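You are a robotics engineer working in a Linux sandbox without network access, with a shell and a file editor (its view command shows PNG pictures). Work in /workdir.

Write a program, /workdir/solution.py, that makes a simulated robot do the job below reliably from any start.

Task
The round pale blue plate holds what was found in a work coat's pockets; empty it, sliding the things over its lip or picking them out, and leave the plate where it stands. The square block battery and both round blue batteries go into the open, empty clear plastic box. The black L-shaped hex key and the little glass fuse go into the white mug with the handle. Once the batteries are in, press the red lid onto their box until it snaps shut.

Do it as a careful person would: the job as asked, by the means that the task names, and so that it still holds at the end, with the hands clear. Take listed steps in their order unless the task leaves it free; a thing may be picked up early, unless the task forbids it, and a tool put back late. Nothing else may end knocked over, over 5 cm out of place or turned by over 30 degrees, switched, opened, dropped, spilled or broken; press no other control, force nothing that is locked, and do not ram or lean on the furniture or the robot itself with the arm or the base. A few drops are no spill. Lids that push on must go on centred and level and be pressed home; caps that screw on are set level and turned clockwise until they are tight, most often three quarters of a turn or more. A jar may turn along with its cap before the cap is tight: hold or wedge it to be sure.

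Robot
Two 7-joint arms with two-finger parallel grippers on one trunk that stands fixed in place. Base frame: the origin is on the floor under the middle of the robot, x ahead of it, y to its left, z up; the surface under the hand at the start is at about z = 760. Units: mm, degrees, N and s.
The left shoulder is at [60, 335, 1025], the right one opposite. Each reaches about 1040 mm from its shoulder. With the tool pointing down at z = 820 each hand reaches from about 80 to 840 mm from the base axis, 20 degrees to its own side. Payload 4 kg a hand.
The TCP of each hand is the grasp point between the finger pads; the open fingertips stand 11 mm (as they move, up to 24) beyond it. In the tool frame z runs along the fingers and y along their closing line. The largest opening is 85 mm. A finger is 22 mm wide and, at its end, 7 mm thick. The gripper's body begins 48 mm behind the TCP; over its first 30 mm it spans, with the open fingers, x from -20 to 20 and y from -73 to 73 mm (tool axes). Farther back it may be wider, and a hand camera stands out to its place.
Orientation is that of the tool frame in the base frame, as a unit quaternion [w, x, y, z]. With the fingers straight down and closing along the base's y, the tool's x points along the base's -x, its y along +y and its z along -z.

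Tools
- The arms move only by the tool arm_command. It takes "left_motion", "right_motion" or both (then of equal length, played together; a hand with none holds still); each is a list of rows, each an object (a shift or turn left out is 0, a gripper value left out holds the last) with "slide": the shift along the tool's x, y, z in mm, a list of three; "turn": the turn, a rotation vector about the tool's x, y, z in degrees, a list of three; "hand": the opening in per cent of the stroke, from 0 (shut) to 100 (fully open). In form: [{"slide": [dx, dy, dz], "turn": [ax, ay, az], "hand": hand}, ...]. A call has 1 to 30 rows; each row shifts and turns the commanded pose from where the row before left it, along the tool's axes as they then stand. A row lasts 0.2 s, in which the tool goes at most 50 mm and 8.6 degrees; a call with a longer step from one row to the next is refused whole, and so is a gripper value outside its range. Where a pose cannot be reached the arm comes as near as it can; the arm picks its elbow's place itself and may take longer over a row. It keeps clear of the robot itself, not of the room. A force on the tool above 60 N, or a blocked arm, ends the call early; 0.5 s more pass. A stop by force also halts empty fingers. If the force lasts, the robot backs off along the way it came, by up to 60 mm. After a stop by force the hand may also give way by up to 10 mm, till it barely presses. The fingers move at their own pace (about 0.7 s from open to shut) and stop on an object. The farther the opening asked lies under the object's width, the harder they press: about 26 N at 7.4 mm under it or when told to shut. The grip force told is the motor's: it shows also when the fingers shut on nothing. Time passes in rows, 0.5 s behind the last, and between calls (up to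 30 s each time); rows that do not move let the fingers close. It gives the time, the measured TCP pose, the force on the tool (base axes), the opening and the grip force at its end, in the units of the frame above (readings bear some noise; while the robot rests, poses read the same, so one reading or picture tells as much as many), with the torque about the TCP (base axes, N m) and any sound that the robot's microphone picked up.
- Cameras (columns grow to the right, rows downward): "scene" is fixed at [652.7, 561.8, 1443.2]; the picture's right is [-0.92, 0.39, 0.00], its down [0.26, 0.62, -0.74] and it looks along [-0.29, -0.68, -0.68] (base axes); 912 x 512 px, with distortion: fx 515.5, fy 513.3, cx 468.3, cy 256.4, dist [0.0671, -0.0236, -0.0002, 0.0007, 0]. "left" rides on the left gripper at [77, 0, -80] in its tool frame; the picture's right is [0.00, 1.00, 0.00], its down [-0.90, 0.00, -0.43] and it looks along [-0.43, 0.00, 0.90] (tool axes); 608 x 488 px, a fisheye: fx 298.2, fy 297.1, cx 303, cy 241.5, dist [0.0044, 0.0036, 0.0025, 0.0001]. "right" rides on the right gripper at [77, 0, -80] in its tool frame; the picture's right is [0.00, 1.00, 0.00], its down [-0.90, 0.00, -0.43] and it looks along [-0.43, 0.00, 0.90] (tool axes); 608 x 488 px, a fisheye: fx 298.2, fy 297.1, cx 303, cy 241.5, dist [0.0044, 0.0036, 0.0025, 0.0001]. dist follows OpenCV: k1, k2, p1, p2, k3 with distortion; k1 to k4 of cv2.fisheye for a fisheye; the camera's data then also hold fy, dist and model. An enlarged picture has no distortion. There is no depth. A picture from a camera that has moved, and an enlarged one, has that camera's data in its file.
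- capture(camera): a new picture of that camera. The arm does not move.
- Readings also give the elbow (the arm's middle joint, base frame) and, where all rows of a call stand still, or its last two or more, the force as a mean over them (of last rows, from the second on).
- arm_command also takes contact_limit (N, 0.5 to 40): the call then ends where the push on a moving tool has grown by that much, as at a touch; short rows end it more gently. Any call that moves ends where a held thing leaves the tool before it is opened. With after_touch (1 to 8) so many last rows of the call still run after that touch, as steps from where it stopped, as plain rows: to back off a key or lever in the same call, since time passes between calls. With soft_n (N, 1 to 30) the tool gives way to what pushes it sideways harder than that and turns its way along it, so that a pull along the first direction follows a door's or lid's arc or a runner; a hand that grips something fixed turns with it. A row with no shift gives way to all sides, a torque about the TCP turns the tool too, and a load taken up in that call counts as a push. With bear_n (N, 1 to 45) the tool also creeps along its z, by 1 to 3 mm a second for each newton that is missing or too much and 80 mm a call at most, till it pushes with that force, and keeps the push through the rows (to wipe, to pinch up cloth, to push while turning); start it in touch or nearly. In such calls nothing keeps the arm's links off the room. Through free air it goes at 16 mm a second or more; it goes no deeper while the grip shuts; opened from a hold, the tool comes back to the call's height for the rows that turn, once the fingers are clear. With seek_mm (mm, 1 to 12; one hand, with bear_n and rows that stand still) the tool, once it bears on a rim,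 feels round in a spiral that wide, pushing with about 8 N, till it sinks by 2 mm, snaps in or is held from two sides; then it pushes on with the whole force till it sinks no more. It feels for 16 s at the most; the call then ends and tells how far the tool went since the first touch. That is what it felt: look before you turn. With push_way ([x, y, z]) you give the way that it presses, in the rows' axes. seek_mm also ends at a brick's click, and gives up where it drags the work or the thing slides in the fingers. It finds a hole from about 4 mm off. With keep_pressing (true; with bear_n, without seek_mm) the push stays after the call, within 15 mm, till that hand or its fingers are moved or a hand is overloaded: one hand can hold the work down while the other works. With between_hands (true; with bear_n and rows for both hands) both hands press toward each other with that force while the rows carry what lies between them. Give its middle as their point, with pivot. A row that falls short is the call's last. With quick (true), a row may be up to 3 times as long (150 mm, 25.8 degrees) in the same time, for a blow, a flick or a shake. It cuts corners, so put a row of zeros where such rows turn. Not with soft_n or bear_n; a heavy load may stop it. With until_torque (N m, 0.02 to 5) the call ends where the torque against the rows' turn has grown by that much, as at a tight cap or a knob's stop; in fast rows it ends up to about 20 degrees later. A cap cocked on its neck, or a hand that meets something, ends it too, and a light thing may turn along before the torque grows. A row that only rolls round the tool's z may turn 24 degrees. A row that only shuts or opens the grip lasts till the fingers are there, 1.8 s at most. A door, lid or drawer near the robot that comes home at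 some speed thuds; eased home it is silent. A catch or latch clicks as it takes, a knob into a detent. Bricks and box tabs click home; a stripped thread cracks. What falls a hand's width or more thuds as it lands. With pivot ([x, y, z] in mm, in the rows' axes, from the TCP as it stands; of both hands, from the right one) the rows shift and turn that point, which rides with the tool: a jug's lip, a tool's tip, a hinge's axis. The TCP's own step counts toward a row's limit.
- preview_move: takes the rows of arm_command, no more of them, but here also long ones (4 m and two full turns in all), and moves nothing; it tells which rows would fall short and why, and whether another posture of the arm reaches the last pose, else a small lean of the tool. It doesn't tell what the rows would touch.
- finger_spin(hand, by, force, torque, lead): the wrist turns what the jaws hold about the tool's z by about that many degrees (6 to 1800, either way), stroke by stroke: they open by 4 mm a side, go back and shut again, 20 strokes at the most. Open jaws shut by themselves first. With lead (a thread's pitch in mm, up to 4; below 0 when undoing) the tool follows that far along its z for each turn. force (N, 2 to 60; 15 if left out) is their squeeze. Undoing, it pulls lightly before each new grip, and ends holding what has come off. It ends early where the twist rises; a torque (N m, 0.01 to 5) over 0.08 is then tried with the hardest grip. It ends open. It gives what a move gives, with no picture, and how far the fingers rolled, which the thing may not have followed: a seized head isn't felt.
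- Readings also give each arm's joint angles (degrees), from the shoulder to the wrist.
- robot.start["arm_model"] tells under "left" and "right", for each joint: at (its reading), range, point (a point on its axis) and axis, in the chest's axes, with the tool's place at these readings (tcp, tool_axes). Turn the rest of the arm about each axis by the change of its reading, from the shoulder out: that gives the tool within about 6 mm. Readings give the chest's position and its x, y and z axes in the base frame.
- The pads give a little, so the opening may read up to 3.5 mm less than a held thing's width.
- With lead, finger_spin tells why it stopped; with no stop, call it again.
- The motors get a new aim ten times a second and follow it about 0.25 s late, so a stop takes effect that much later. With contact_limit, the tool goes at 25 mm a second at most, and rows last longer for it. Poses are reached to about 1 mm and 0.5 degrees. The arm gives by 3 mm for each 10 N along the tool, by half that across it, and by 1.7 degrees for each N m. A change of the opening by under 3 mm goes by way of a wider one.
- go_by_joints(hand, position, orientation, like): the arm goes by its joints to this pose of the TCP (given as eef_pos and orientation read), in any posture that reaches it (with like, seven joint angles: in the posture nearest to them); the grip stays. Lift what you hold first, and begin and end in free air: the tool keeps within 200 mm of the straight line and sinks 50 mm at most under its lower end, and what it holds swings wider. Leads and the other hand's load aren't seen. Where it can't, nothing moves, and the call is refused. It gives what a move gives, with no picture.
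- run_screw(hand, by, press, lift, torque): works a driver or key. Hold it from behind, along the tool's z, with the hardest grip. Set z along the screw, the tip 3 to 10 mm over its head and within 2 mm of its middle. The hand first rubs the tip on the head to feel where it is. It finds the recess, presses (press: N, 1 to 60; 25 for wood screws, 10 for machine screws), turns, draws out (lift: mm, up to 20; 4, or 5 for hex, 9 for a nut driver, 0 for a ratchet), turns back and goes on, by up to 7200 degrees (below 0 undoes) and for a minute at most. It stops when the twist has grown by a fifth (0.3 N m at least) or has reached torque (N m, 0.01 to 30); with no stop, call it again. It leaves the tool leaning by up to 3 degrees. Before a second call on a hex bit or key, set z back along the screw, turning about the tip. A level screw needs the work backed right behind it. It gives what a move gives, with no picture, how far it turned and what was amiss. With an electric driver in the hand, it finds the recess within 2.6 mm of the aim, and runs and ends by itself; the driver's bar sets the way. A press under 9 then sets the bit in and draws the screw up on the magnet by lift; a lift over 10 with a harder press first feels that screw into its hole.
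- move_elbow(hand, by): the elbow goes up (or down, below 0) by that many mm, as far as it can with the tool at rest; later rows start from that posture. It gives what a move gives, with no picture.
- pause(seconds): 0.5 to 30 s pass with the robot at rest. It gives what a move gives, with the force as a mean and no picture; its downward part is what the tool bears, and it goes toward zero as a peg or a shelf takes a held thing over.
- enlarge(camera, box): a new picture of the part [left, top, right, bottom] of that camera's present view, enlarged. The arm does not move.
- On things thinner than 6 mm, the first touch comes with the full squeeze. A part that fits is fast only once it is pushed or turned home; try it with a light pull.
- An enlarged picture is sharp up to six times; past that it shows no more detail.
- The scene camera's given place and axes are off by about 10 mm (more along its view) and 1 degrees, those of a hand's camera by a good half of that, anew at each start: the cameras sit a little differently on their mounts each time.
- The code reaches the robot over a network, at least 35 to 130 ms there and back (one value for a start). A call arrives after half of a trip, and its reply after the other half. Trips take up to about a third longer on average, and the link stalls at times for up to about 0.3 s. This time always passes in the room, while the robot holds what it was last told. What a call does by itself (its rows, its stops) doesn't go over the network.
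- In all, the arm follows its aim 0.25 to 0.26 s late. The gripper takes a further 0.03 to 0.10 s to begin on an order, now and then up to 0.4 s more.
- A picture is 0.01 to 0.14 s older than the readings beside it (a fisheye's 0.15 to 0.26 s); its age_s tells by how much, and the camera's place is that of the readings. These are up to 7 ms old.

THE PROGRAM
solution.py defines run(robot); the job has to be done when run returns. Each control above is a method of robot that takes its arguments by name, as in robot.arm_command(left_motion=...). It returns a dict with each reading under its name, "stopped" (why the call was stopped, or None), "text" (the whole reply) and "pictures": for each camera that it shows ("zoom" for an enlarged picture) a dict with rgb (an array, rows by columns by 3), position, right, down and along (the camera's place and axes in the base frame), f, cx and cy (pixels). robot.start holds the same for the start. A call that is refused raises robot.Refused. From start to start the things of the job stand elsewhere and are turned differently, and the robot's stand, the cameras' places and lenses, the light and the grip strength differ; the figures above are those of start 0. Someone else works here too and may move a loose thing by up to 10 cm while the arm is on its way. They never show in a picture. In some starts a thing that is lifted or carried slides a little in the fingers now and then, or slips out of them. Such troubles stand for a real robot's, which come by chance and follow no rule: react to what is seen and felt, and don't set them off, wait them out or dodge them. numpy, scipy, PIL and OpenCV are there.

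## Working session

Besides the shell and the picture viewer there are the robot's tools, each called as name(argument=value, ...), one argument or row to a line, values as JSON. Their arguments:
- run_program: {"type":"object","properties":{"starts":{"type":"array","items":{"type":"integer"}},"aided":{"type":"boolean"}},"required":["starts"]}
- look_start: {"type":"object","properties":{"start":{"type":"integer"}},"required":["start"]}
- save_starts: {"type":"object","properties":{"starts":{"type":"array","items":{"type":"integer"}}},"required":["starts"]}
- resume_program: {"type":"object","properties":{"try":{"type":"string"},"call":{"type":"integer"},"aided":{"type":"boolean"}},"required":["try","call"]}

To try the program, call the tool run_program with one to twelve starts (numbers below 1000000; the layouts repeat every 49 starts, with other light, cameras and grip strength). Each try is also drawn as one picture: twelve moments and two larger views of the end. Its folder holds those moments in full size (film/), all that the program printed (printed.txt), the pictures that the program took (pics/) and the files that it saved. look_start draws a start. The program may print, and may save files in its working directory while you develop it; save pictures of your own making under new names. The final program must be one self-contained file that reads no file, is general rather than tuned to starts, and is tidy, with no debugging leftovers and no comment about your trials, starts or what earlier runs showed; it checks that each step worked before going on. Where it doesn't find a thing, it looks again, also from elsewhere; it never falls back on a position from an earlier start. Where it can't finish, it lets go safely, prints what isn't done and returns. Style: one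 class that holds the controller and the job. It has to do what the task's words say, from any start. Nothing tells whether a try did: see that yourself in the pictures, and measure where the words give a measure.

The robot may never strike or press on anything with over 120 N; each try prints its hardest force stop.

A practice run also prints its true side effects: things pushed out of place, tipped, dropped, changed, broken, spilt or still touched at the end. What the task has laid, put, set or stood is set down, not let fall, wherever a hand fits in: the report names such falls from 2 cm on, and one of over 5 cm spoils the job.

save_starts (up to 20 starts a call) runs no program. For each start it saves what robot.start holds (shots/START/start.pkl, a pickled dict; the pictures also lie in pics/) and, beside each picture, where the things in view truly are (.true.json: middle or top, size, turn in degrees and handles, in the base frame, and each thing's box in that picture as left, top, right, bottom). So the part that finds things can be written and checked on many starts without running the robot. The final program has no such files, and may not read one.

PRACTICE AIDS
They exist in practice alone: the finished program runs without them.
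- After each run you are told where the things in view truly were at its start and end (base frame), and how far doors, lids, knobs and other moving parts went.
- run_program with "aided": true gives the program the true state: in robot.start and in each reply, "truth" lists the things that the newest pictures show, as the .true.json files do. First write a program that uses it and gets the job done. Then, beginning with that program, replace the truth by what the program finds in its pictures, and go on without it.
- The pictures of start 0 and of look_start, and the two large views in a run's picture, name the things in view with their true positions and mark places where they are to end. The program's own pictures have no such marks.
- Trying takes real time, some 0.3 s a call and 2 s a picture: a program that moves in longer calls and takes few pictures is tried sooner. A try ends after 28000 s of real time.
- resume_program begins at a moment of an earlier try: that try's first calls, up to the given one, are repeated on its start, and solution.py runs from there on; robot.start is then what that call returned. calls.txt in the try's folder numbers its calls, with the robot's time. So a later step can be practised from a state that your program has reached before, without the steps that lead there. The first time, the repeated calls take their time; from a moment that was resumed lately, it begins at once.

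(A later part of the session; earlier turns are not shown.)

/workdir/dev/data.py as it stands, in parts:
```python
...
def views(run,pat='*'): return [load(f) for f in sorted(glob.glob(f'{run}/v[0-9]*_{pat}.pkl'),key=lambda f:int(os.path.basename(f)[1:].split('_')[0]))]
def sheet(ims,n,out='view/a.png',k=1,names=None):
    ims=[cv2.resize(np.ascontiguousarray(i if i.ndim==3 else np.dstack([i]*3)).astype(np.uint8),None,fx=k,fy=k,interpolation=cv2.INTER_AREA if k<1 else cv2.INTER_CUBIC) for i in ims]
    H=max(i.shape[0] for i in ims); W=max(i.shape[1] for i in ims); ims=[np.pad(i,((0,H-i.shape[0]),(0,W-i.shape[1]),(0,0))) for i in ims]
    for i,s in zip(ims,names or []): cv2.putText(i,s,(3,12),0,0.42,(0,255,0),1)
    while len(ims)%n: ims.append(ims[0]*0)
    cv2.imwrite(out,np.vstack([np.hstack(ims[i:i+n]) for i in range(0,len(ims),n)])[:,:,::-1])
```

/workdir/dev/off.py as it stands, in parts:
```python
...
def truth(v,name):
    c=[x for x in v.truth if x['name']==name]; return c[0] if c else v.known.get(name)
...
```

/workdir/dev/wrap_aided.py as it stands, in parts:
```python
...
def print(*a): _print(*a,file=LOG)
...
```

```bash
cd /workdir/dev; cat p_see0.py p_see1.py p_see2.py; cat wrap_log.py; cat build.sh fault.sh
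```

```text
    # --------------------------------------------------------------- cameras

    def view_of(self, hand, picture):
        """A hand camera's picture with the poses of the camera and the tool."""
        view = SimpleNamespace(
            hand=hand, rgb=picture['rgb'], dist=np.array(picture['dist']),
            focal=np.array([picture['f'], picture['fy']]), centre=np.array([picture['cx'], picture['cy']]),
            told=(np.array(picture['position'], float),
                  np.stack([picture['right'], picture['down'], picture['along']], 1)),
            tool=(self.place(hand), self.axes(hand)), opening=self.width(hand))
        return self.develop(view)

    def develop(self, view):
        """Work what is known of the camera's mount and colour cast into a view."""
        remount(view, self.mount[view.hand])
        view.free, view.tones = unhidden(view), tones(view, self.tint[view.hand])
        return view

    def look(self, *hands):
        """New views of the given hands' cameras, taken at rest."""
        self.call('pause', seconds=0.5)
        return [self.view_of(hand, self.call('capture', camera=hand)['pictures'][hand]) for hand in hands]

    def look_down(self, hand, target, height, aside=(0, 0), yaw=None):
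        """A view from that height over a target; an empty hand opens to be out of the picture."""
        eye = target + height * UP + [aside[0], SIDE[hand] * aside[1], 0]
        yaws = [SIDE[hand] * turn for turn in (90, 135, 45, 180, 0)]
        leans = product(yaws if yaw is None else [yaw] + yaws, (20, 5, 35))
        place, angles = min(((eye - attitude(*lean) @ CAMERA, lean) for lean in leans),
                            key=lambda pose: strain(hand, *pose))
        self.travel(hand, place, angles, opening=None if self.holds(hand) else STROKE)
        return self.look(hand)

    def look_twice(self, hand, target, height):
        """Two views of a target, so that glare and tall things can be told from what lies there."""
        return self.look_down(hand, target, height, (0, 50)) + self.look_down(hand, target, height, (45, -25))

    def find_plate(self):
        """Find the plate in the first pictures, or else from high over the bench."""
        views = [self.view_of(hand, self.robot.start['pictures'][hand]) for hand in SIDE]
        for x in (350, 550, None):
            plate = max((find_outline('plate', [view], np.array([450, 0, TABLE + PLATE.rim]), 400)
                         for view in views), key=lambda find: find.share)
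            if plate.share > SURE:
                self.plate = at_height(plate.at, TABLE)
                return True
            if x:
                views = self.look_down('left', np.array([x, 150, TABLE]), 400)
        return False

    def survey_bench(self):
        """Look round with both hands; the views also tell how the cameras sit on their mounts."""
        spots = {'left': self.plate + [40, 230, 0], 'right': self.plate + [10, -150, 0]}
        for x, y, z, yaw, pitch in ((0, 30, 250, 90, 20), (0, 0, 180, 45, 5), (30, 0, 220, 15, 20),
                                    (30, 0, 270, 10, 0), (0, 0, 200, 100, -8), (-20, 0, 170, 135, 10),
                                    (-30, 0, 230, 180, -5)):
            goals = {hand: (spot + [x, SIDE[hand] * y, z], (SIDE[hand] * yaw, pitch))
                     for hand, spot in spots.items()}
            if self.survey:
                self.move_hands(goals)
            else:
                for hand in sorted(SIDE, key=lambda hand: SIDE[hand] * self.place(hand)[1]):
                    self.travel(hand, *goals[hand])
            self.survey += self.look(*SIDE)
        for hand, spot in spots.items():
            views = [view for view in self.survey if view.hand == hand]
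            self.calibrate(hand, views, spot)
            self.balance(hand, views)
        self.survey = [self.develop(view) for view in self.survey]
        self.plate = at_height(find_outline('plate', self.survey, self.plate + PLATE.rim * UP, 130).at, TABLE)
        self.box, self.mug, self.lid = (
            find_outline(kind, self.survey, self.plate + height * UP, 450)
            for kind, height in (('box', BOX.rim + 3), ('mug', MUG.rim), ('lid', LID.top)))


    def calibrate(self, hand, views, spot):
        """Find the mount's error that makes the rays to the same specks of the bench meet."""
        sift = cv2.SIFT_create(1500, contrastThreshold=0.015, enable_precise_upscale=True)
        grid, specks, pairs = floor_grid(spot, 300, 0.9), [], []
        for view in views:
            pixels = project(view, grid)
            marks, codes = sift.detectAndCompute(sample(cv2.cvtColor(view.rgb, cv2.COLOR_RGB2GRAY), pixels),
                                                 (sample(view.free, pixels) > 0.99).astype(np.uint8))
            places = grid[0, 0] + [[0.9 * mark.pt[1], 0.9 * mark.pt[0], 0] for mark in marks]
            specks.append((view, places, codes))
        for (a, places_a, codes_a), (b, places_b, codes_b) in combinations(specks, 2):
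            same = np.array([(best.queryIdx, best.trainIdx) for best, second
                             in cv2.BFMatcher().knnMatch(codes_a, codes_b, 2)
                             if best.distance < 0.75 * second.distance], int).reshape(-1, 2)
            places_a, places_b = places_a[same[:, 0]], places_b[same[:, 1]]
            near = np.linalg.norm(places_a - places_b, axis=1) < 35
            pairs.append((a, b, project(a, places_a[near]), project(b, places_b[near])))

        def misses(mount):
            gaps = []
            for view in views:
                remount(view, mount)
            for a, b, pixels_a, pixels_b in pairs:
                ray_a, ray_b, base = rays(a, pixels_a), rays(b, pixels_b), b.place - a.place
                scale = np.hypot(*(np.linalg.norm(np.cross(base, ray), axis=1) for ray in (ray_a, ray_b)))
                gaps.append(a.focal[0] * (np.cross(ray_a, ray_b) @ base) / scale)
            return np.concatenate([*gaps, mount / [20, 20, 20, 2, 2, 2]])

        for slack in (2.0, 0.3):
            self.mount[hand] = least_squares(misses, self.mount[hand], loss='cauchy', f_scale=slack).x

    def balance(self, hand, views):
        """Take the camera's colour cast from the plate."""
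        grid = floor_grid(self.plate + 10 * UP, 65, 4)
        colours = np.concatenate([sample(view.rgb, project(view, grid))[sample(view.free, project(view, grid)) > 0.99]
                                  for view in views])
        logs = np.log(colours + 8.0)
        self.tint[hand] = np.median(logs - logs[:, 1:2], axis=0) - [-0.17, 0, 0.09]

    def update(self, kind, hand, views):
        """See where the box, mug or lid is now, from higher up if need be; tells whether it has stayed."""
        before = getattr(self, kind)
        found = find_outline(kind, views, before.at, 130)
        stayed = found.share > SURE
        for height, reach in ((220, 200), (320, 450)):
            if found.share <= SURE:
                found = find_outline(kind, self.look_twice(hand, before.at, height), before.at, reach)
        if found.share > SURE:
            setattr(self, kind, found)
        turned = kind != 'mug' and abs(nearest(found.yaw - before.yaw, 0, 180)) > 15
        return stayed and apart(found.at, before.at) < 15 and not turned

    # ---------------------------------------------------------- small things

    def ground(self, points):
        """Height of the plate or the table under the points."""
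        radius = level_span(points - self.plate)
        dish = PLATE.floor + PLATE.slope * np.maximum(0, radius - PLATE.flat)
        return TABLE + np.where(radius < PLATE.radius, dish, 0)

    def on_ground(self, points, lift):
        return np.concatenate([points[..., :2], self.ground(points)[..., None] + lift], axis=-1)

    def at_large(self, points):
        """Which of the points lie neither in the box nor in the mug."""
        local = np.abs((points - self.box.at) @ self.box.axes)
        boxed = (local[..., 0] < BOX.length / 2 - 10) & (local[..., 1] < BOX.width / 2 - 8)
        return ~boxed & (level_span(points - self.mug.at) > MUG.radius)

    def fit_battery(self, views, masks, form, at, yaw):
        """A battery of one form drawn to its edges, rated by the blue area that it accounts for."""
        kind, size, shape = form
        axes, freedom = spin(yaw), [20, 20, 0.01, 0.01, 0.01, 40]
        for reaches in ((9, 6), (3, 2)):
            at, axes, _ = fit_outline(views, shape, self.on_ground(at, size[2] / 2), axes, freedom, reaches)
        thing = SimpleNamespace(kind=kind, size=size, form=form, at=at, yaw=yaw_of(axes), covers=[])
        areas, blues = [], []
        for view, mask in zip(views, masks):
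            cover = np.zeros(mask.shape, np.uint8)
            corners = project(view, at + shape.rings.reshape(-1, 3) @ axes.T)
            cv2.fillConvexPoly(cover, cv2.convexHull(np.rint(corners).astype(np.int32)), 1)
            thing.covers.append(cv2.dilate(cover, None, iterations=3) > 0)
            areas.append(mask[cover > 0].sum() * (np.linalg.norm(at - view.place) / view.focal[0]) ** 2)
            blues += list(view.tones['blue'][(cover > 0) & (mask > 0)])
        deep = np.clip((np.percentile(blues or [0], 70) - 0.88) / 0.15, -1, 1)
        thing.score = np.mean(areas) * (1 + 0.25 * (deep if kind == 'cell' else -deep))
        if kind == 'cell':
            ends = at + lattice([-27, -24, -22, 22, 24, 27], [-3, 0, 3], [2]) @ axes.T
            grey = chart(views, [view.tones['grey'] for view in views], ends.reshape(2, -1, 3))
            thing.at = at + 6 * axes[:, 0] * np.sign(grey[1].mean() - grey[0].mean())
        return thing

    def find_batteries(self, views, middle, reach, forms=BATTERIES):
        """The batteries within reach of a middle; the blue patches are accounted for one by one."""
        grid = self.on_ground(floor_grid(middle, reach + 30, 1.5), 12)
        near = (level_span(grid - middle) <= reach) & self.at_large(grid)
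        masks, found = [view.tones['battery'] * (view.free > 0) for view in views], []
        for _ in range(6):
            share = chart(views, [np.maximum(mask, 0) for mask in masks], grid)
            share = cv2.GaussianBlur(share, (0, 0), 4) * near
            if share.max() < 0.3:
                break
            seed = grid[np.unravel_index(share.argmax(), share.shape)]
            thing = max((self.fit_battery(views, masks, form, seed, yaw)
                         for form in forms for yaw in range(0, 180, 30)), key=lambda fit: fit.score)
            near &= np.linalg.norm(grid - seed, axis=2) > 8
            if thing.score > 150:
                if self.at_large(thing.at):
                    found.append(thing)
                for mask, cover in zip(masks, thing.covers):
                    mask[cover] = 0
        return found

    def marks(self, view, grid):
        """Two maps of the thin marks on the ground, the dark and the light grey ones; NaN where hidden."""
        pixels = project(view, grid)
        at_rim = on_plane(view.place, grid - view.place, TABLE + PLATE.rim)
        seen = sample(view.free * (cv2.dilate(view.tones['battery'], disc(9)) < 0), pixels) > 0.99
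        seen &= ((level_span(grid - self.plate) < PLATE.radius - 10)
                 | (level_span(at_rim - self.plate) > PLATE.radius + 4))
        dark = stand_out(sample(view.tones['dark'], pixels), seen, 0.6)
        grey = stand_out(sample(view.tones['grey'], pixels), seen, 0.2)
        black = cv2.dilate(cv2.morphologyEx(dark, cv2.MORPH_OPEN, disc(3)), disc(5))
        return np.where(seen, [dark, grey * np.clip((0.75 - black) / 0.25, 0, 1)], np.nan)

    def common_marks(self, views, grid):
        return np.nan_to_num(np.fmin.reduce([self.marks(view, grid) for view in views])).astype(np.float32)

    def find_thin(self, views, kind, middle, reach, yaws=None):
        """The fuse or the key within reach of a middle. Off the plate, only new marks count."""
        grid = self.on_ground(floor_grid(middle, reach + (65 if kind == 'key' else 30), 1.0), 3)
        layer, near = int(kind == 'fuse'), (level_span(grid - middle) <= reach) & self.at_large(grid)
        marks, off_plate = self.common_marks(views, grid)[layer], level_span(grid - self.plate) > PLATE.radius
        if (near & off_plate).any():
            old = np.array([self.marks(view, grid)[layer] for view in self.survey if view.hand == views[0].hand])
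            old = np.nansum(old, axis=0) / np.maximum(np.isfinite(old).sum(axis=0), 1)
            marks = np.float32(np.maximum(marks - old * off_plate, 0))
        finds = []
        for side, strokes in STROKES[kind].items():
            for yaw in (range(0, 360, 4) if kind == 'key' else range(0, 180, 6)) if yaws is None else yaws:
                score = near * rating([correlate(marks, points @ spin(yaw).T, weights) for points, weights in strokes])
                finds.append((score.max(), side, np.unravel_index(score.argmax(), score.shape), yaw))
        score, side, cell, yaw = max(finds)
        at, axes, _ = fit_outline(views, SHAFTS[kind], grid[cell], spin(yaw), [0.5, 20, 0.01, 0.01, 0.01, 20], (3, 2))
        size = KEY if kind == 'key' else FUSE
        thing = SimpleNamespace(kind=kind, size=size, side=side, at=self.on_ground(at, size[2] / 2),
                                yaw=nearest(yaw_of(axes), yaw), score=score)
        return [thing] if score > 0.35 else []

    def obstacles(self, views, thing, batteries):
        """Groups of top points of all that the hand has to miss round a thing."""
        grid = self.on_ground(floor_grid(thing.at, 90, 1.0), 3)
        marked = cv2.morphologyEx(self.common_marks(views, grid).max(axis=0), cv2.MORPH_OPEN, disc(3)) > 0.5
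        thin = grid[::2, ::2][marked[::2, ::2]] + 3 * UP
        thin = thin[level_span(thin[:, None] - body(thing)).min(axis=1) > 6]
        lid = self.lid.at + OUTLINES['lid'].rings[0] @ self.lid.axes.T
        return [thin, lid, *(body(other) for other in batteries if other is not thing)]

    def walls(self):
        """Points on the sides of the box and the mug and on the plate's rim."""
        rims = [site.at + OUTLINES[kind].rings[0] @ site.axes.T for kind, site in (('box', self.box), ('mug', self.mug))]
        return np.vstack([self.plate + PLATE.rim * UP + OUTLINES['plate'].rings[0],
                          *(rim - depth * UP for rim in rims for depth in range(0, 80, 15))])

    def locate(self, hand, kind):
        """The easiest thing of a kind and its obstacles: from the plate, from where one was lost, or round there."""
        spots = [(self.plate, 210, 100)] + [(place, 230, 160) for place in self.losses[:-3:-1]]
        spots += [(self.plate + [x, y * SIDE[hand], 0], 300, 260) for x, y in ((0, 200), (80, -30))]
        for middle, height, reach in spots:
            views = self.look_twice(hand, middle, height)
            plate = find_outline('plate', views, self.plate + PLATE.rim * UP, 130)
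            if middle is self.plate and plate.share > SURE:
                middle = self.plate = at_height(plate.at, TABLE)
            batteries = self.find_batteries(views, middle, reach)
            things = ([thing for thing in batteries if thing.kind == kind] if HOMES[kind] == 'box'
                      else self.find_thin(views, kind, middle, reach))
            if things:
                return min(((thing, self.obstacles(views, thing, batteries)) for thing in things),
                           key=lambda find: self.best_grasp(hand, *find).cost)
        return None, None

    def find_again(self, views, thing):
        """A thing as it shows from close by, or None if it has gone."""
        if HOMES[thing.kind] == 'box':
            finds = self.find_batteries(views, thing.at, 12, [thing.form])
        else:
            finds = self.find_thin(views, thing.kind, thing.at, 12, thing.yaw + np.arange(-16, 17, 4))
        return min(finds, key=lambda find: apart(find.at, thing.at), default=None)

    def blue_in_box(self, views):
        """For each patch of 2 by 2 mm of the box's floor that has a battery on it, how far along it lies."""
        local = lattice(np.arange(-66, 67, 2), np.arange(-36, 37, 2), [BOX.floor + 12 - BOX.rim])
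        blue = chart(views, [view.tones['battery'] for view in views], self.box.at + local @ self.box.axes.T)
        return local[blue > 0, 0]

    def marks_in_mug(self, view):
        """Area of the narrow light marks on the mug's floor, of which an empty mug has none."""
        grid = floor_grid(self.mug.at + (MUG.floor + 3 - MUG.rim) * UP, 50, 1.0)
        light = cv2.morphologyEx(-sample(view.tones['dark'], project(view, grid)), cv2.MORPH_TOPHAT, disc(9))
        return np.sum((light > 0.1) & (level_span(grid - self.mug.at) < MUG.radius - 6))

    def arrived(self, hand, kind):
        """Look into the box or the mug, and tell whether there is more in it than before."""
        home = HOMES[kind]
        for _ in range(2):
            views = self.look_down(hand, getattr(self, home).at, 170, yaw=self.angles(hand)[0])
            if self.update(home, hand, views):
                break
        amount = 4 * len(self.blue_in_box(views)) if home == 'box' else self.marks_in_mug(views[0])
        grown = amount > self.contents[home] + {'fuse': 40, 'key': 100}.get(kind, 150)
        self.contents[home] = amount
        return grown

    def key_in_hand(self, view, grasp):
        """The held key's points in the tool's axes, and by how much it has sunk round the pinch."""
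        key, (place, axes) = grasp.thing, grasp.taken
        pinch, frame = (at_height(grasp.tips, key.at[2]) - place) @ axes, axes.T @ spin(key.yaw)
        middle = (key.at - place) @ axes - pinch
        marks = cv2.GaussianBlur(stand_out(view.tones['dark'], view.free > 0, 0.6, 29) * view.free, (0, 0), 2)

        def posed(points, sink, roll, slide):
            return pinch + (points + middle @ frame + [slide, 0, 0]) @ (frame @ spin(0, sink, roll)).T

        def match(change):
            parts = [weights @ sample(marks, project(view, view.tool[0] + posed(points, *change) @ view.tool[1].T))
                     for points, weights in STROKES['key'][key.side][1:]]
            return rating(parts) - np.abs(change) @ [0.004, 0.004, 0.005]

        change = max(product(range(-9, 55, 3), range(-40, 41, 10), range(-4, 5, 2)), key=match)
        change = change if match(change) > 0.2 else (0, 0, 0)
        return posed((body(key) - key.at - key.size[2] / 2 * UP) @ spin(key.yaw), *change), change[0]

    def lid_on_its_back(self, view):
        """Whether the lid shows the dark groove that runs round the inside of its skirt."""
        rim = OUTLINES['lid']
        inward = rim.rings[0][:, None] - rim.normals[:, None] * np.arange(-4, 16, 0.5)[:, None]
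        pixels = project(view, self.lid.at + inward @ self.lid.axes.T)
        pixels = pixels[sample(view.free, pixels).min(axis=1) > 0.99]
        dark, red = sample(view.tones['dark'], pixels), sample(view.tones['red'], pixels)
        outside = np.minimum.accumulate(np.where(red > 0.25, dark, 9), axis=1)
        groove = dark - np.maximum(outside, dark[:, -8:].mean(axis=1, keepdims=True))
        return np.median(groove[:, :24].max(axis=1)) > 0.1

    @staticmethod
    def lid_in_hand(view, grasp):
        """The held lid's middle and axes in the tool's axes; it may have swung round the pinch."""
        (place, axes), (middle, frame) = view.tool, grasp.lid
        fits = []
        for swing in (0, -8, 8, -16, 16):
            turn = axes @ spin(0, swing)
            fits.append(fit_outline([view], OUTLINES['lid'], place + axes @ (TIP * UP) + turn @ (middle - TIP * UP),
                                    turn @ frame, [3, 0.5, 1, 0.3, 3, 0.3], (8, 5, 3, 2, 2)))
        at, turned, share = max(fits, key=lambda fit: round(fit[2], 1))
        return ((at - place) @ axes, axes.T @ turned) if share > SURE else grasp.lid



import pickle,sys,inspect,traceback
np.set_printoptions(precision=1,suppress=True,linewidth=200)
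TN={'block':'block battery','cell':'aa battery','fuse':'glass fuse','key':'hex key','box':'food box','mug':'mug','lid':'lid'}
LOG=open('log.txt','w',buffering=1)
def log(*a): print(*a,file=LOG)
class Log(Job):
    n=0; truth=None
    def __init__(self,robot):
        Job.__init__(self,robot); self.truth=robot.start.get('truth') or []; self.known={x['name']:x for x in self.truth}
    def call(self,control,**a):
        try: r=Job.call(self,control,**a)
        except self.robot.Refused as e: log('! REFUSED',control,str(e)[:200]); raise
        if r.get('truth'): self.truth=r['truth']; self.known.update({x['name']:x for x in r['truth']})
        if control not in('pause','capture','enlarge'):
            h=a.get('hand') or ('left' if 'left_motion' in a else 'right')
            who=[f.function for f in inspect.stack(0)[1:8] if f.function not in('move_hands','move','call','shift','travel','<genexpr>')][:2]
            heard=[l[:100] for l in r['text'].splitlines() if l.startswith('heard') or 'short' in l or 'out of reach' in l]
            log('  %5.1f %s %-26s'%(r['time_s'],h[0],'<'.join(who)),self.place(h),self.angles(h).round().astype(int),'w',self.width(h),'g',r[h+'_gripper_force'],'Fz',r[h+'_wrist_force'][2],(r['stopped'] or '').split('): ')[-1][:45],*heard)
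        return r
    def view_of(self,hand,picture):
        v=Job.view_of(self,hand,picture); st=[f.function for f in inspect.stack(0)[1:9] if f.function not in('look','<listcomp>','look_down','look_twice','view_of')]
        v.tag='%02d_%s_%s'%(self.n,st[0],hand[0]); self.n+=1
        d={k:x for k,x in vars(v).items() if k not in('tones','free')}; d['truth']=self.truth; d['known']=dict(self.known); d['mount']=self.mount[hand].copy(); d['rgb']=cv2.imencode('.png',v.rgb[:,:,::-1])[1]
        d['state']={k:(getattr(self,k) if k=='plate' or getattr(self,k) is None else dict(vars(getattr(self,k)))) for k in('plate','box','mug','lid')}
        pickle.dump(d,open('v%s.pkl'%v.tag,'wb')); return v
    def off(self,kind,t):
        C=[x for x in self.truth if x['name']==TN[kind]]
        if not C: return ''
        x=min(C,key=lambda x:apart(x['centre'],t.at)); c=np.array(x['centre'],float)
        if kind=='key': c=c-(1 if x['tilt']<90 else -1)*15.3*heading(x['yaw']+90)
        if kind=='mug': c=c-17*heading(x['yaw'])
        return 'err %s %.1f tilt %s z %s'%(((t.at-c)@spin(x['yaw']))[:2],nearest(t.yaw-x['yaw'],0,180)*(kind!='mug'),x.get('tilt'),x['foot_top_z'])
    def survey_bench(self):
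        Job.survey_bench(self); log('# plate',self.plate,*[(k,getattr(self,k).at,round(getattr(self,k).yaw),round(float(getattr(self,k).share),2)) for k in('box','mug','lid')])
    def update(self,kind,hand,views):
        b=getattr(self,kind); r=Job.update(self,kind,hand,views); t=getattr(self,kind)
        log('#' if r else '!','update',views[0].tag,kind,r,t.at,'%.1f'%t.yaw,'tilt %.1f'%np.degrees(np.arccos(min(1,t.axes[2,2]))),'share %.2f'%getattr(t,'share',0),'moved %.1f'%apart(b.at,t.at),self.off(kind,t)); return r
    def locate(self,hand,kind):
        n=self.n; t,o=Job.locate(self,hand,kind)
        log('#' if t and self.n==n+2 else '!','locate',kind,n,self.n-n,*((t.at-self.plate,t.size,'%.0f score %.2f'%(t.yaw,t.score),(lambda g:'cost %.1f clash %.1f pitch %d along %d'%(g.cost,g.clash,g.angles[1],g.along))(self.best_grasp(hand,t,o)),self.off(kind,t)) if t else ())); return t,o
    def find_again(self,views,thing):
        t=Job.find_again(self,views,thing)
        log('#' if t else '!','again',views[0].tag,*((t.at-thing.at,'%.1f score %.2f'%(nearest(t.yaw-thing.yaw,0,180),t.score),self.off(t.kind,t)) if t else ())); return t
    def arrived(self,hand,kind):
        r=Job.arrived(self,hand,kind); log('#' if r else '!','arrived',kind,r,self.contents); return r
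    def key_in_hand(self,view,grasp):
        r=Job.key_in_hand(self,view,grasp); x=self.known.get('hex key',{}); k=r[0]@view.tool[1].T+view.tool[0]
        log('#' if abs(r[1])<10 else '!','key sunk',r[1],k[:,2].min().round(),k[:,2].max().round(),x.get('tilt'),x.get('foot_top_z')); return r
    def lid_in_hand(self,view,grasp):
        r=Job.lid_in_hand(view,grasp); x=self.known.get('lid',{})
        log('# lid in hand',r[0]-grasp.lid[0],Rotation.from_matrix(grasp.lid[1].T@r[1]).as_rotvec(degrees=True),x.get('tilt'),x.get('foot_top_z')); return r
    def lid_on_its_back(self,view):
        r=Job.lid_on_its_back(self,view); t=self.known.get('lid',{}).get('tilt',0); log('!' if r or t>90 else '#','on its back',r,t); return r
    def tab_grasp(self,hand):
        g=Job.tab_grasp(self,hand); log('! tab grasp',g.place-self.plate,g.angles,g.on_edge[0]-self.plate,np.array(g.on_edge[1]),'cost %.1f'%g.cost,self.known.get('lid')); return g
    def holds(self,hand):
        was=self.held.get(hand); r=Job.holds(self,hand)
        if was and not r: log('! lost',getattr(getattr(was,'thing',0),'kind','lid'),self.place(hand),self.width(hand),[f.function for f in inspect.stack(0)[1:3]])
        return r
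def wrap(name):
    def f(self,*a):
        r=getattr(Job,name)(self,*a); log('#' if r else '!',name,r); return r
    setattr(Log,name,f)
for name in('pick','put_in_box','put_fuse_in_mug','put_key_in_mug','pick_lid','lay_lid','press_lid'): wrap(name)
MAIN=Log
def run(robot):
    try: MAIN(robot).run()
    except Exception: log('! EXC',traceback.format_exc()); raise
#!/bin/sh
cd /workdir/dev; cat p_head.py p_vis.py p_move.py p_see0.py p_see1.py p_see2.py p_job.py "$@" > ../solution.py; python -m py_compile ../solution.py; rm -rf ../__pycache__; wc -l ../solution.py
#!/bin/sh
cd /workdir/dev; python - "$1" <<'P'
import sys; open('wf.py','w').write(open('wrap_fault.py').read().replace('%PLAN%',sys.argv[1]))
P
./build.sh wrap_log.py wf.py
```

```bash
cd /workdir; ls runs | tail -40; ls runs/038_start2020 runs/038_start2020/film; cat runs/038_start2020/log.txt | cut -c1-260 | tail -120
```

```text
030_start4
031_start1003
031_start1010
031_start1017
031_start1031
031_start1038
031_start1045
031_start1052
031_start1059
031_start1066
031_start1080
031_start1087
031_start1094
032_start20
032_start25
032_start3
032_start4
033_start20
034_start25
034_start4
035_start25
036_start20
036_start25
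036_start4
037_start1
037_start12
037_start29
037_start7
038_start2010
038_start2012
038_start2014
038_start2018
038_start2020
038_start2022
038_start2024
038_start2026
038_start2028
038_start2030
038_start2032
038_start7
runs/038_start2020:
calls.txt
film
film.png
log.txt
pics
printed.txt
solution.py
v00_find_plate_l.pkl
v01_find_plate_r.pkl
v02_survey_bench_l.pkl
v03_survey_bench_r.pkl
v04_survey_bench_l.pkl
v05_survey_bench_r.pkl
v06_survey_bench_l.pkl
v07_survey_bench_r.pkl
v08_survey_bench_l.pkl
v09_survey_bench_r.pkl
v10_survey_bench_l.pkl
v11_survey_bench_r.pkl
v12_survey_bench_l.pkl
v13_survey_bench_r.pkl
v14_survey_bench_l.pkl
v15_survey_bench_r.pkl
v16_locate_l.pkl
v17_locate_l.pkl
v18_pick_l.pkl
v19_put_in_box_l.pkl
v20_arrived_l.pkl
v21_locate_l.pkl
v22_locate_l.pkl
v23_pick_l.pkl
v24_put_in_box_l.pkl
v25_arrived_l.pkl
v26_locate_l.pkl
v27_locate_l.pkl
v28_pick_l.pkl
v29_put_in_box_l.pkl
v30_arrived_l.pkl
v31_locate_r.pkl
v32_locate_r.pkl
v33_pick_r.pkl
v34_aim_at_mug_r.pkl
v35_arrived_r.pkl
v36_locate_r.pkl
v37_locate_r.pkl
v38_pick_r.pkl
v39_aim_at_mug_r.pkl
v40_arrived_r.pkl
v41_locate_r.pkl
v42_locate_r.pkl
v43_locate_r.pkl
v44_locate_r.pkl
v45_locate_r.pkl
v46_locate_r.pkl
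v47_locate_r.pkl
v48_locate_r.pkl
v49_pick_lid_l.pkl
v50_pick_lid_l.pkl
v51_lay_lid_l.pkl
v52_press_lid_l.pkl

runs/038_start2020/film:
00_0s.png
01_27s.png
02_62s.png
03_78s.png
04_102s.png
05_128s.png
06_161s.png
07_203s.png
08_254s.png
09_312s.png
10_398s.png
11_467s.png
  245.6 r put_fuse_in_mug<f          [ 328.1 -325.8  918.9] [-90   0   0] w 10.2 g 0.0 Fz -0.3 
# put_fuse_in_mug True
  247.0 r grip<look_down             [ 328.2 -325.7  918.7] [-90   0   0] w 85.3 g 0.1 Fz -0.3 
  249.9 r swing<look_down            [ 327.8 -370.9  923.1] [-90  20   0] w 84.8 g 0.0 Fz 0.7 
# update 35_arrived_r mug True [ 327.9 -325.6  854.8] -0.0 tilt 0.0 share 1.00 moved 0.6 err [-1.7 -0.2] -0.0 tilt 0 z [760.0, 855.0]
# arrived fuse True {'box': 1540, 'mug': np.int64(208)}
  254.5 r swing<look_down            [346.8 -63.  915.3] [-90  20   0] w 84.8 g 0.1 Fz 0.0 
  255.4 r look_down<look_twice       [346.1 -63.8 868.1] [-90  20   0] w 84.8 g 0.1 Fz -0.3 
  257.6 r look_down<look_twice       [346.5 -63.1 915.4] [-90  20   0] w 85.3 g 0.0 Fz 0.1 
  259.0 r swing<look_down            [391.9  12.7 914.4] [-90  20   0] w 84.8 g 0.0 Fz -0.2 
  259.9 r look_down<look_twice       [392.3  11.9 868.1] [-90  20   0] w 84.8 g 0.0 Fz 0.1 
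# locate key 36 2 [  3.  -17.8   6.8] (95.0, 36.0, 5.0) 1 score 0.68 cost 0.3 clash -0.0 pitch 20 along -31 err [-1.8 -0.9] 0.5 tilt 0 z [764.0, 769.0]
  265.1 r pick<f                     [392.2  11.2 913.7] [-90  20   0] w 84.8 g 0.1 Fz -0.8 
  266.5 r grip<pick                  [392.1  11.  914.2] [-90  20   0] w 14.4 g 0.0 Fz 0.1 
  275.4 r swing<pick                 [288.1  13.5 914.6] [-179   20    0] w 14.4 g 0.0 Fz 0.3 
  276.5 r pick<f                     [288.5  12.3 853. ] [-180   20    0] w 14.4 g 0.0 Fz 0.0 
# again 38_pick_r [-2.  -0.2  0. ] -0.2 score 0.68 err [-3.8 -1.1] 0.3 tilt 0 z [764.0, 769.0]
  280.6 r settle<pick                [307.8  14.2 799.1] [-180   20    0] w 14.4 g 0.0 Fz 0.1 
  281.4 r settle<pick                [308.9  13.4 799.2] [-180   20    0] w 14.4 g 0.1 Fz 0.5 
  284.2 r lower<pick                 [309.2  13.6 790.8] [-180   20    0] w 14.4 g 0.0 Fz 1.6 the force on the tool changed by as much as w
  289.7 r grip<take                  [309.2  13.7 790.9] [-180   20    0] w 5.7 g 6.6 Fz -0.4 
  291.1 r take<pick                  [308.8  13.2 811.6] [-180   20    0] w 5.7 g 6.4 Fz -0.8 
# pick True
  292.5 r carry<aim_at_mug           [307.5  13.4 931.4] [-180   20    0] w 5.7 g 6.6 Fz -0.9 
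  303.9 r swing<carry                [ 317.5 -384.9  929.5] [-100   20    0] w 4.5 g 6.2 Fz -0.5 
# update 39_aim_at_mug_r mug True [ 327.9 -326.   854.5] -0.0 tilt 0.0 share 1.00 moved 0.4 err [-2.1 -0.3] -0.0 tilt 0 z [760.0, 855.0]
# key sunk 0 905.0 906.0 61 [824.0, 916.0]
  306.2 r put_key_in_mug<f           [ 317.  -384.3  984.3] [-100   20    0] w 4.5 g 6.5 Fz 0.1 
  312.4 r swing<carry                [ 342.4 -315.3  986.2] [-100  -55    0] w 5.0 g 6.2 Fz 0.3 
  313.3 r settle<put_key_in_mug      [ 342.9 -315.5  960.1] [-100  -55    0] w 5.0 g 6.5 Fz -0.4 
  317.5 r put_key_in_mug<f           [ 342.2 -315.9  871.5] [-100  -55    0] w 5.0 g 6.3 Fz 1.3 
  320.2 r lower<put_key_in_mug       [ 342.3 -315.7  856.8] [-100  -55    0] w 4.6 g 5.6 Fz 0.6 the force on the tool changed by as much as w
  321.1 r grip<let_go                [ 342.1 -315.6  857. ] [-100  -55    0] w 13.8 g 0.0 Fz 0.3  heard: thud
  322.9 r put_key_in_mug<f           [ 348. -283.  900.] [-100  -55    0] w 14.3 g 0.2 Fz -0.9 
  324.4 r put_key_in_mug<f           [ 349.3 -282.2  999.9] [-100  -55    0] w 14.3 g 0.0 Fz 0.0 
# put_key_in_mug True
  325.8 r grip<look_down             [ 349.3 -282.1  999.8] [-100  -55    0] w 85.1 g 0.1 Fz -0.2 
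  331.5 r swing<look_down            [ 320.2 -370.3  923.2] [-100   20    0] w 85.1 g 0.1 Fz -0.6 
# update 40_arrived_r mug True [ 329.4 -325.9  854.6] -0.0 tilt 0.0 share 1.00 moved 1.5 err [-1.9 -0.4] -0.0 tilt 0 z [760.0, 855.0]
! arrived key False {'box': 1540, 'mug': np.int64(236)}
  336.2 r swing<look_down            [346.9 -63.1 914.7] [-90  20   0] w 85.1 g 0.0 Fz -0.7 
  337.1 r look_down<look_twice       [348.4 -63.5 869. ] [-90  20   0] w 85.1 g 0.0 Fz 0.3 
  339.3 r look_down<look_twice       [348.6 -64.3 915.9] [-90  20   0] w 85.1 g 0.0 Fz 0.3 
  340.7 r swing<look_down            [392.4  12.  915.2] [-90  20   0] w 85.1 g 0.1 Fz -0.8 
  341.6 r look_down<look_twice       [393.2  10.5 867. ] [-90  20   0] w 85.1 g 0.1 Fz -0.3 
  346.6 r look_down<look_twice       [393.4  10.6 915.8] [-90  20   0] w 85.1 g 0.1 Fz 0.1 
  350.3 r swing<look_down            [ 349.3 -376.9  914.7] [-90  20   0] w 85.1 g 0.0 Fz 0.7 
  351.0 r look_down<look_twice       [ 348.8 -376.6  887.9] [-90  20   0] w 85.1 g 0.0 Fz -0.2 
  353.0 r look_down<look_twice       [ 349.8 -378.   915. ] [-90  20   0] w 85.1 g 0.1 Fz 0.7 
  354.4 r swing<look_down            [ 394.1 -301.8  914.5] [-90  20   0] w 85.1 g 0.0 Fz -0.2 
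  355.2 r look_down<look_twice       [ 394.6 -303.   889.1] [-90  20   0] w 85.1 g 0.1 Fz 0.6 
  361.7 r look_down<look_twice       [ 394.2 -302.6  915.6] [-90  20   0] w 85.1 g 0.1 Fz 0.0 
  362.9 r swing<look_down            [ 346.9 -263.2  958.5] [-90  20   0] w 85.1 g 0.1 Fz 0.4 
  365.7 r swing<look_down            [ 392.2 -188.1  958.2] [-90  20   0] w 85.1 g 0.0 Fz 0.6 
  377.3 r swing<look_down            [427.1 -33.  957.9] [-90  20   0] w 85.1 g 0.0 Fz 0.0 
  379.9 r swing<look_down            [472.2  41.7 958.2] [-90  20   0] w 85.1 g 0.1 Fz -0.3 
! locate key 41 8
  392.8 r swing<park                 [ 399.3 -380.7 1049.7] [-90   0   0] w 85.1 g 0.1 Fz 0.5 
  394.1 l grip<pick_lid              [ 399.6  379.9 1050.3] [90  0  0] w 29.7 g 0.1 Fz -0.4 
  396.6 l swing<pick_lid             [516.8 -19.2 914.9] [88 22  0] w 29.7 g 0.0 Fz -0.4 
  397.6 l pick_lid<f                 [518.2 -18.8 877.3] [88 22  0] w 29.7 g 0.2 Fz -0.1 
# update 49_pick_lid_l lid True [559.7 -50.2 787. ] 90.1 tilt 0.3 share 1.00 moved 0.8 err [ 0.2 -0.3] 0.1 tilt 0 z [770.0, 787.0]
# on its back False 0
  400.0 l pick_lid<f                 [516.2 -18.4 915. ] [88 22  0] w 29.7 g 0.0 Fz 0.3 
  401.1 l swing<pick_lid             [517.  -48.3 914.9] [90 20  0] w 29.7 g 0.0 Fz 0.8 
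  402.3 l pick_lid<f                 [517.5 -49.7 848.3] [90 20  0] w 29.7 g 0.1 Fz -0.1 
  404.1 l settle<pick_lid            [517.7 -48.9 818.7] [90 20  0] w 29.7 g 0.0 Fz -0.5 
  404.9 l settle<pick_lid            [517.  -48.8 817.5] [90 20  0] w 29.7 g 0.0 Fz -0.7 
  407.5 l lower<pick_lid             [516.8 -48.  808.9] [90 20  0] w 29.7 g 0.0 Fz 1.2 the force on the tool changed by as much as w
  408.2 l settle<pick_lid            [517.7 -49.  809.8] [90 20  0] w 29.7 g 0.1 Fz 0.0 
  409.0 l settle<pick_lid            [517.2 -49.  809.6] [90 20  0] w 29.7 g 0.0 Fz -0.5 
  410.0 l grip<pick_lid              [517.3 -49.1 809.6] [90 20  0] w 12.1 g 4.7 Fz -0.9 
  410.9 l grip<take                  [517.3 -49.1 809.6] [90 20  0] w 12.1 g 21.0 Fz 0.2 
  413.2 l take<pick_lid              [517.3 -48.5 829.9] [90 20  0] w 0.0 g 17.8 Fz 0.4 the held thing left the tool; the commanded p
! lost lid [517.3 -48.5 829.9] 0.0 ['take', 'pick_lid']
  414.4 l grip<let_go                [517.3 -48.5 830. ] [90 20  0] w 30.3 g 0.1 Fz -0.7 
  415.8 l give_up<take               [517.5 -47.6 891.1] [90 20  0] w 30.3 g 0.0 Fz -0.5 
! pick_lid False
  416.7 l pick_lid<f                 [518.4 -48.1 914.8] [90 20  0] w 30.3 g 0.0 Fz 0.2 
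  418.2 l swing<pick_lid             [602.1 -23.  914.4] [90 20  0] w 30.3 g 0.1 Fz -0.6 
  419.1 l pick_lid<f                 [602.4 -21.5 878.6] [90 20  0] w 30.3 g 0.1 Fz 0.7 
# update 50_pick_lid_l lid True [555.5 -50.7 786.5] 89.5 tilt 0.8 share 1.00 moved 4.2 err [ 0.7 -0.5] 0.5 tilt 0 z [770.0, 787.0]
# on its back False 0
  421.6 l pick_lid<f                 [601.4 -22.1 914.2] [90 20  0] w 30.3 g 0.0 Fz 0.1 
  422.5 l swing<pick_lid             [597.8 -49.6 915. ] [89 20 -1] w 30.3 g 0.2 Fz -0.2 
  423.8 l pick_lid<f                 [597.8 -49.7 849. ] [89 20 -1] w 30.3 g 0.1 Fz 0.2 
  425.6 l settle<pick_lid            [597.5 -50.2 816.7] [89 20 -1] w 30.3 g 0.2 Fz 0.3 
  426.4 l settle<pick_lid            [598.1 -49.4 818.4] [89 20 -1] w 30.3 g 0.0 Fz -0.6 
  429.4 l lower<pick_lid             [598.3 -49.1 808.9] [89 20 -1] w 30.3 g 0.1 Fz 1.4 the force on the tool changed by as much as w
  430.2 l settle<pick_lid            [597.4 -48.9 809.8] [89 20 -1] w 30.3 g 0.1 Fz 0.3 
  431.0 l settle<pick_lid            [598.5 -50.4 809.9] [89 20 -1] w 30.3 g 0.1 Fz 0.1 
  431.7 l settle<pick_lid            [597.4 -49.1 809.8] [89 20 -1] w 30.3 g 0.1 Fz -0.6 
  432.5 l settle<pick_lid            [597.4 -50.3 809.8] [89 20 -1] w 30.3 g 0.0 Fz 0.3 
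  433.5 l grip<pick_lid              [597.4 -50.3 809.7] [89 20 -1] w 12.1 g 3.1 Fz 0.2 
  434.9 l grip<take                  [597.4 -50.3 809.7] [89 20 -1] w 12.1 g 21.8 Fz 0.7 
  436.3 l take<pick_lid              [597.6 -49.8 830.4] [89 20 -1] w 12.1 g 21.8 Fz 0.2 
# pick_lid True
  437.5 l carry<lay_lid              [597.8 -49.7 914.7] [89 20 -1] w 12.1 g 21.3 Fz -0.6 
  441.3 l swing<carry                [388.6 398.4 914.9] [90 20  0] w 12.1 g 21.1 Fz 0.3 
  442.0 l carry<lay_lid              [389.3 398.2 906.5] [90 20  0] w 12.1 g 20.7 Fz -0.2 
# lid in hand [-2.4  0.2 -1. ] [ 0.   1.5 -0.1] 1 [866.0, 884.0]
# update 51_lay_lid_l box True [439.2 340.3 826.4] 90.2 tilt 0.0 share 1.00 moved 0.6 err [-0.3 -0.8] 0.2 tilt 0 z [766.0, 827.0]
  445.1 l lay_lid<f                  [482.4 337.8 897.1] [90 18  0] w 12.1 g 20.5 Fz -0.1 
  445.9 l settle<lay_lid             [481.5 339.1 878.8] [90 18  0] w 12.1 g 21.5 Fz 0.2 
  448.1 l lower<lay_lid              [481.9 339.7 866.6] [90 19  0] w 12.1 g 20.9 Fz 1.5 the force on the tool changed by as much as w
  448.9 l lay_lid<f                  [481.8 339.7 867.6] [90 19  0] w 12.1 g 21.7 Fz -1.5 
  449.8 l grip<let_go                [481.9 339.7 867.7] [90 19  0] w 17.3 g 0.0 Fz 0.5 
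  451.0 l lay_lid<f                  [480.8 339.8 898.1] [90 19  0] w 17.3 g 0.0 Fz -1.2 
# lay_lid True
  451.8 l press_lid<f                [481.6 340.7 914.6] [90 19  0] w 17.3 g 0.1 Fz 0.0 
  452.7 l grip<press_lid             [481.7 340.4 914.5] [90 19  0] w 0.0 g 17.2 Fz 0.0 
  454.6 l swing<press_lid            [439.1 369.8 930.5] [90  0  0] w 0.0 g 17.6 Fz 0.8 
# update 52_press_lid_l lid True [440.3 341.2 834.8] 89.8 tilt 1.2 share 1.00 moved 1.4 err [-1.2  0.3] -0.2 tilt 0 z [818.0, 835.0]
  457.2 l press_lid<f                [439.6 340.1 880.4] [90  0  0] w 0.0 g 16.9 Fz -0.3 
  460.6 l lower<press_lid            [439.7 341.2 855.1] [90  0  0] w 0.0 g 11.7 Fz 0.6 the force on the tool changed by as much as w
  462.8 l press_lid<f                [440.1 340.9 853.4] [90  0  0] w 0.0 g 11.7 Fz 31.2  heard: snap
  463.9 l press_lid<f                [439.7 340.9 879.2] [90  0  0] w 0.0 g 17.3 Fz -0.4 
# press_lid True
  465.1 l park<run                   [439.4 341.5 966.8] [90  0  0] w 0.0 g 17.4 Fz 0.2 
  466.6 l swing<park                 [ 399.8  380.2 1049.9] [90  0  0] w 0.0 g 17.7 Fz -0.2 
```

```bash
cd /workdir/dev; cat data.py off.py; grep -h "key sunk" ../runs/0{28,29,31,32,37,38}_*/log.txt | sort | uniq -c | sort -k5 -n | head -70; grep -H "key sunk" ../runs/0{28,29,31,32,37,38}_*/log.txt | awk '$7>8' 
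```

```text
import pickle,glob,cv2,numpy as np,os
from types import SimpleNamespace
def load(f):
    d=pickle.load(open(f,'rb')); d['rgb']=np.ascontiguousarray(cv2.imdecode(d['rgb'],1)[:,:,::-1]); v=SimpleNamespace(**d); v.run=f.split('/')[-2]; return v
def views(run,pat='*'): return [load(f) for f in sorted(glob.glob(f'{run}/v[0-9]*_{pat}.pkl'),key=lambda f:int(os.path.basename(f)[1:].split('_')[0]))]
def sheet(ims,n,out='view/a.png',k=1,names=None):
    ims=[cv2.resize(np.ascontiguousarray(i if i.ndim==3 else np.dstack([i]*3)).astype(np.uint8),None,fx=k,fy=k,interpolation=cv2.INTER_AREA if k<1 else cv2.INTER_CUBIC) for i in ims]
    H=max(i.shape[0] for i in ims); W=max(i.shape[1] for i in ims); ims=[np.pad(i,((0,H-i.shape[0]),(0,W-i.shape[1]),(0,0))) for i in ims]
    for i,s in zip(ims,names or []): cv2.putText(i,s,(3,12),0,0.42,(0,255,0),1)
    while len(ims)%n: ims.append(ims[0]*0)
    cv2.imwrite(out,np.vstack([np.hstack(ims[i:i+n]) for i in range(0,len(ims),n)])[:,:,::-1])
"""offline harness"""
import sys,os,time,glob,pickle; sys.path.insert(0,'/workdir/dev')
from data import *
PARTS=['p_head','p_vis','p_move','p_see0','p_see1','p_see2','p_job']
src=''.join(open(f'/workdir/dev/{p}.py').read() for p in PARTS if os.path.exists(f'/workdir/dev/{p}.py'))
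open('/workdir/dev/built.py','w').write(src)
from built import *
np.set_printoptions(precision=1,suppress=True,linewidth=200)
RUNS=sorted(r for r in glob.glob('/workdir/runs/0[2-9]*') if glob.glob(r+'/v02*') and '025_start69' not in r and '025_start107' not in r)
def job(): return Job(SimpleNamespace(start={}))
def true_plate(V):
    for v in V:
        if 'plate' in v.known: return at_height(v.known['plate']['centre'],TABLE)
    return at_height(np.array(V[0].known['block battery']['centre'])-[31.5,-35,0],TABLE)
def setup(run):
    V=views(run); J=job(); J.plate=true_plate(V); c=run+'/mount.pkl'
    for v in V: remount(v,np.zeros(6)); v.free=unhidden(v)
    J.survey=[v for v in V if 'survey' in v.tag]
    if os.path.exists(c): J.mount=pickle.load(open(c,'rb'))
    else:
        for h,s in (('left',[40,230,0]),('right',[10,-150,0])):
            t=time.time(); J.calibrate(h,[v for v in J.survey if v.hand==h],J.plate+s)
            print(run[-12:],h,J.mount[h].round(2).tolist(),round(time.time()-t,1))
        pickle.dump(J.mount,open(c,'wb'))
    for v in V: remount(v,J.mount[v.hand]); v.free=unhidden(v)
    T=next(v.known['food box'] for v in V if 'food box' in v.known); J.box=SimpleNamespace(at=at_height(T['centre'],826.6),yaw=T['yaw'],axes=spin(T['yaw']))
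    T=next(v.known['mug'] for v in V if 'mug' in v.known); J.mug=SimpleNamespace(at=at_height(T['centre'],855)-17*heading(T['yaw']),yaw=0,axes=spin(0))
    T=next((v.known['lid'] for v in V if 'lid' in v.known)); J.lid=SimpleNamespace(at=at_height(T['centre'],787),yaw=T['yaw'],axes=spin(T['yaw']))
    for h in SIDE: J.balance(h,[v for v in J.survey if v.hand==h])
    for v in V: v.tones=tones(v,J.tint[v.hand])
    return J,V
def tagged(V,*t): return [v for v in V if any(x in v.tag for x in t)]

def truth(v,name):
    c=[x for x in v.truth if x['name']==name]; return c[0] if c else v.known.get(name)
def draw(v,shape,at,axes,im=None,col=(0,255,0)):
    im=v.rgb.copy() if im is None else im
    for p in project(v,silhouette(shape,at,axes,v.place)[0]): cv2.circle(im,tuple(np.rint(p).astype(int)),1,col,-1)
    return im
TN={'block':'block battery','cell':'aa battery','fuse':'glass fuse','key':'hex key'}
def conv(kind,x):
    c=np.array(x['centre'],float); yaw=x['yaw']; side=1 if x.get('tilt',0)<90 else -1
    if kind=='key': c=c-side*15.5*heading(yaw+90)
    return c,yaw,side
def err(t,v):
    C=[conv(t.kind,x) for x in v.truth if x['name']==TN[t.kind]]
    if not C: return None
    c,yaw,side=min(C,key=lambda c:apart(c[0],t.at)); d=(t.at-c)@spin(yaw)
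    return np.r_[d[:2],nearest(t.yaw-yaw,0,360 if t.kind=='key' else 180)]
def groups(V,tag):
    G=[]
    for i,v in enumerate(V):
        if tag in v.tag:
            if i and tag in V[i-1].tag and len(G[-1])<2: G[-1].append(v)
            else: G.append([v])
    return G
      1 # key sunk -9 889.0 908.0 21 [873.0, 911.0]
      1 # key sunk -9 890.0 908.0 22 [872.0, 913.0]
      1 # key sunk -9 903.0 918.0 1 [903.0, 909.0]
      1 # key sunk -3 904.0 908.0 1 [901.0, 907.0]
      1 # key sunk -3 905.0 910.0 0 [903.0, 908.0]
      1 # key sunk -3 905.0 910.0 1 [902.0, 909.0]
      1 # key sunk -3 905.0 910.0 23 [898.0, 919.0]
      1 # key sunk -3 906.0 911.0 1 [903.0, 909.0]
      1 # key sunk -3 906.0 911.0 1 [903.0, 910.0]
      2 # key sunk -3 905.0 910.0 1 [903.0, 909.0]
      1 # key sunk 0 872.0 910.0 21 [874.0, 912.0]
      1 # key sunk 0 905.0 906.0 1 [902.0, 908.0]
      1 # key sunk 0 905.0 906.0 1 [902.0, 909.0]
      1 # key sunk 0 905.0 906.0 1 [903.0, 909.0]
      1 # key sunk 0 905.0 906.0 61 [824.0, 916.0]
      1 # key sunk 0 906.0 906.0 0 [903.0, 908.0]
      1 # key sunk 0 906.0 906.0 1 [903.0, 909.0]
      1 # key sunk 0 906.0 906.0 22 [895.0, 920.0]
      1 # key sunk 0 906.0 906.0 30 [893.0, 923.0]
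      1 # key sunk 0 907.0 907.0 1 [903.0, 910.0]
      1 # key sunk 0 907.0 907.0 5 [898.0, 911.0]
      1 # key sunk 0 907.0 908.0 0 [904.0, 910.0]
      3 # key sunk 0 906.0 907.0 1 [903.0, 909.0]
      1 # key sunk 3 901.0 906.0 1 [902.0, 908.0]
      1 # key sunk 3 901.0 906.0 180 [902.0, 908.0]
      1 # key sunk 3 902.0 907.0 0 [903.0, 908.0]
      1 # key sunk 3 902.0 907.0 0 [904.0, 909.0]
      1 # key sunk 3 902.0 907.0 1 [902.0, 909.0]
      1 # key sunk 3 902.0 908.0 18 [902.0, 919.0]
      1 # key sunk 6 896.0 907.0 1 [902.0, 909.0]
      1 # key sunk 6 897.0 907.0 0 [902.0, 908.0]
      1 # key sunk 6 898.0 908.0 1 [903.0, 909.0]
../runs/028_start1/log.txt:# key sunk 0 872.0 910.0 21 [874.0, 912.0]
../runs/031_start1087/log.txt:# key sunk -3 905.0 910.0 23 [898.0, 919.0]
../runs/037_start12/log.txt:# key sunk 3 902.0 908.0 18 [902.0, 919.0]
../runs/037_start29/log.txt:# key sunk 3 901.0 906.0 180 [902.0, 908.0]
../runs/038_start2010/log.txt:# key sunk -9 890.0 908.0 22 [872.0, 913.0]
../runs/038_start2020/log.txt:# key sunk 0 905.0 906.0 61 [824.0, 916.0]
../runs/038_start2022/log.txt:# key sunk 0 906.0 906.0 22 [895.0, 920.0]
../runs/038_start2024/log.txt:# key sunk -9 889.0 908.0 21 [873.0, 911.0]
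../runs/038_start2028/log.txt:# key sunk 0 906.0 906.0 30 [893.0, 923.0]
```

```bash
cd /workdir; cat > dev/k1.py <<'E'
from off import *
R=['038_start2020','038_start2010','038_start2024','038_start2028','038_start2022','028_start1']
ims=[];names=[]
for r in R:
    V=views('/workdir/runs/'+r,'aim_at_mug*'); v=V[-1]
    x=truth(v,'hex key'); print(r,x)
    ims.append(v.rgb); names.append(r+' tilt %s'%x.get('tilt'))
sheet(ims,3,'/workdir/view/a.png',names=names)
E
cd dev; python k1.py
```

```text
038_start2020 {'name': 'hex key', 'centre': [311.0, -355.0, 870.0], 'size': [95.0, 36.0, 5.0], 'yaw': 78.0, 'tilt': 61, 'foot_top_z': [824.0, 916.0], 'handles': [[321.0, -369.0, 874.0]]}
038_start2010 {'name': 'hex key', 'centre': [226.0, -267.0, 892.0], 'size': [95.0, 36.0, 5.0], 'yaw': 79.0, 'tilt': 22, 'foot_top_z': [872.0, 913.0], 'handles': [[239.0, -279.0, 895.0]]}
038_start2024 {'name': 'hex key', 'centre': [230.0, -275.0, 892.0], 'size': [95.0, 36.0, 5.0], 'yaw': 80.0, 'tilt': 21, 'foot_top_z': [873.0, 911.0], 'handles': [[243.0, -287.0, 895.0]]}
038_start2028 {'name': 'hex key', 'centre': [310.0, -422.0, 908.0], 'size': [95.0, 36.0, 5.0], 'yaw': 80.0, 'tilt': 30, 'foot_top_z': [893.0, 923.0], 'handles': [[321.0, -434.0, 901.0]]}
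038_start2022 {'name': 'hex key', 'centre': [366.0, -288.0, 908.0], 'size': [95.0, 36.0, 5.0], 'yaw': 80.0, 'tilt': 22, 'foot_top_z': [895.0, 920.0], 'handles': [[378.0, -300.0, 903.0]]}
028_start1 {'name': 'hex key', 'centre': [227.0, -267.0, 893.0], 'size': [95.0, 36.0, 5.0], 'yaw': 78.0, 'tilt': 21, 'foot_top_z': [874.0, 912.0], 'handles': [[240.0, -279.0, 896.0]]}
```

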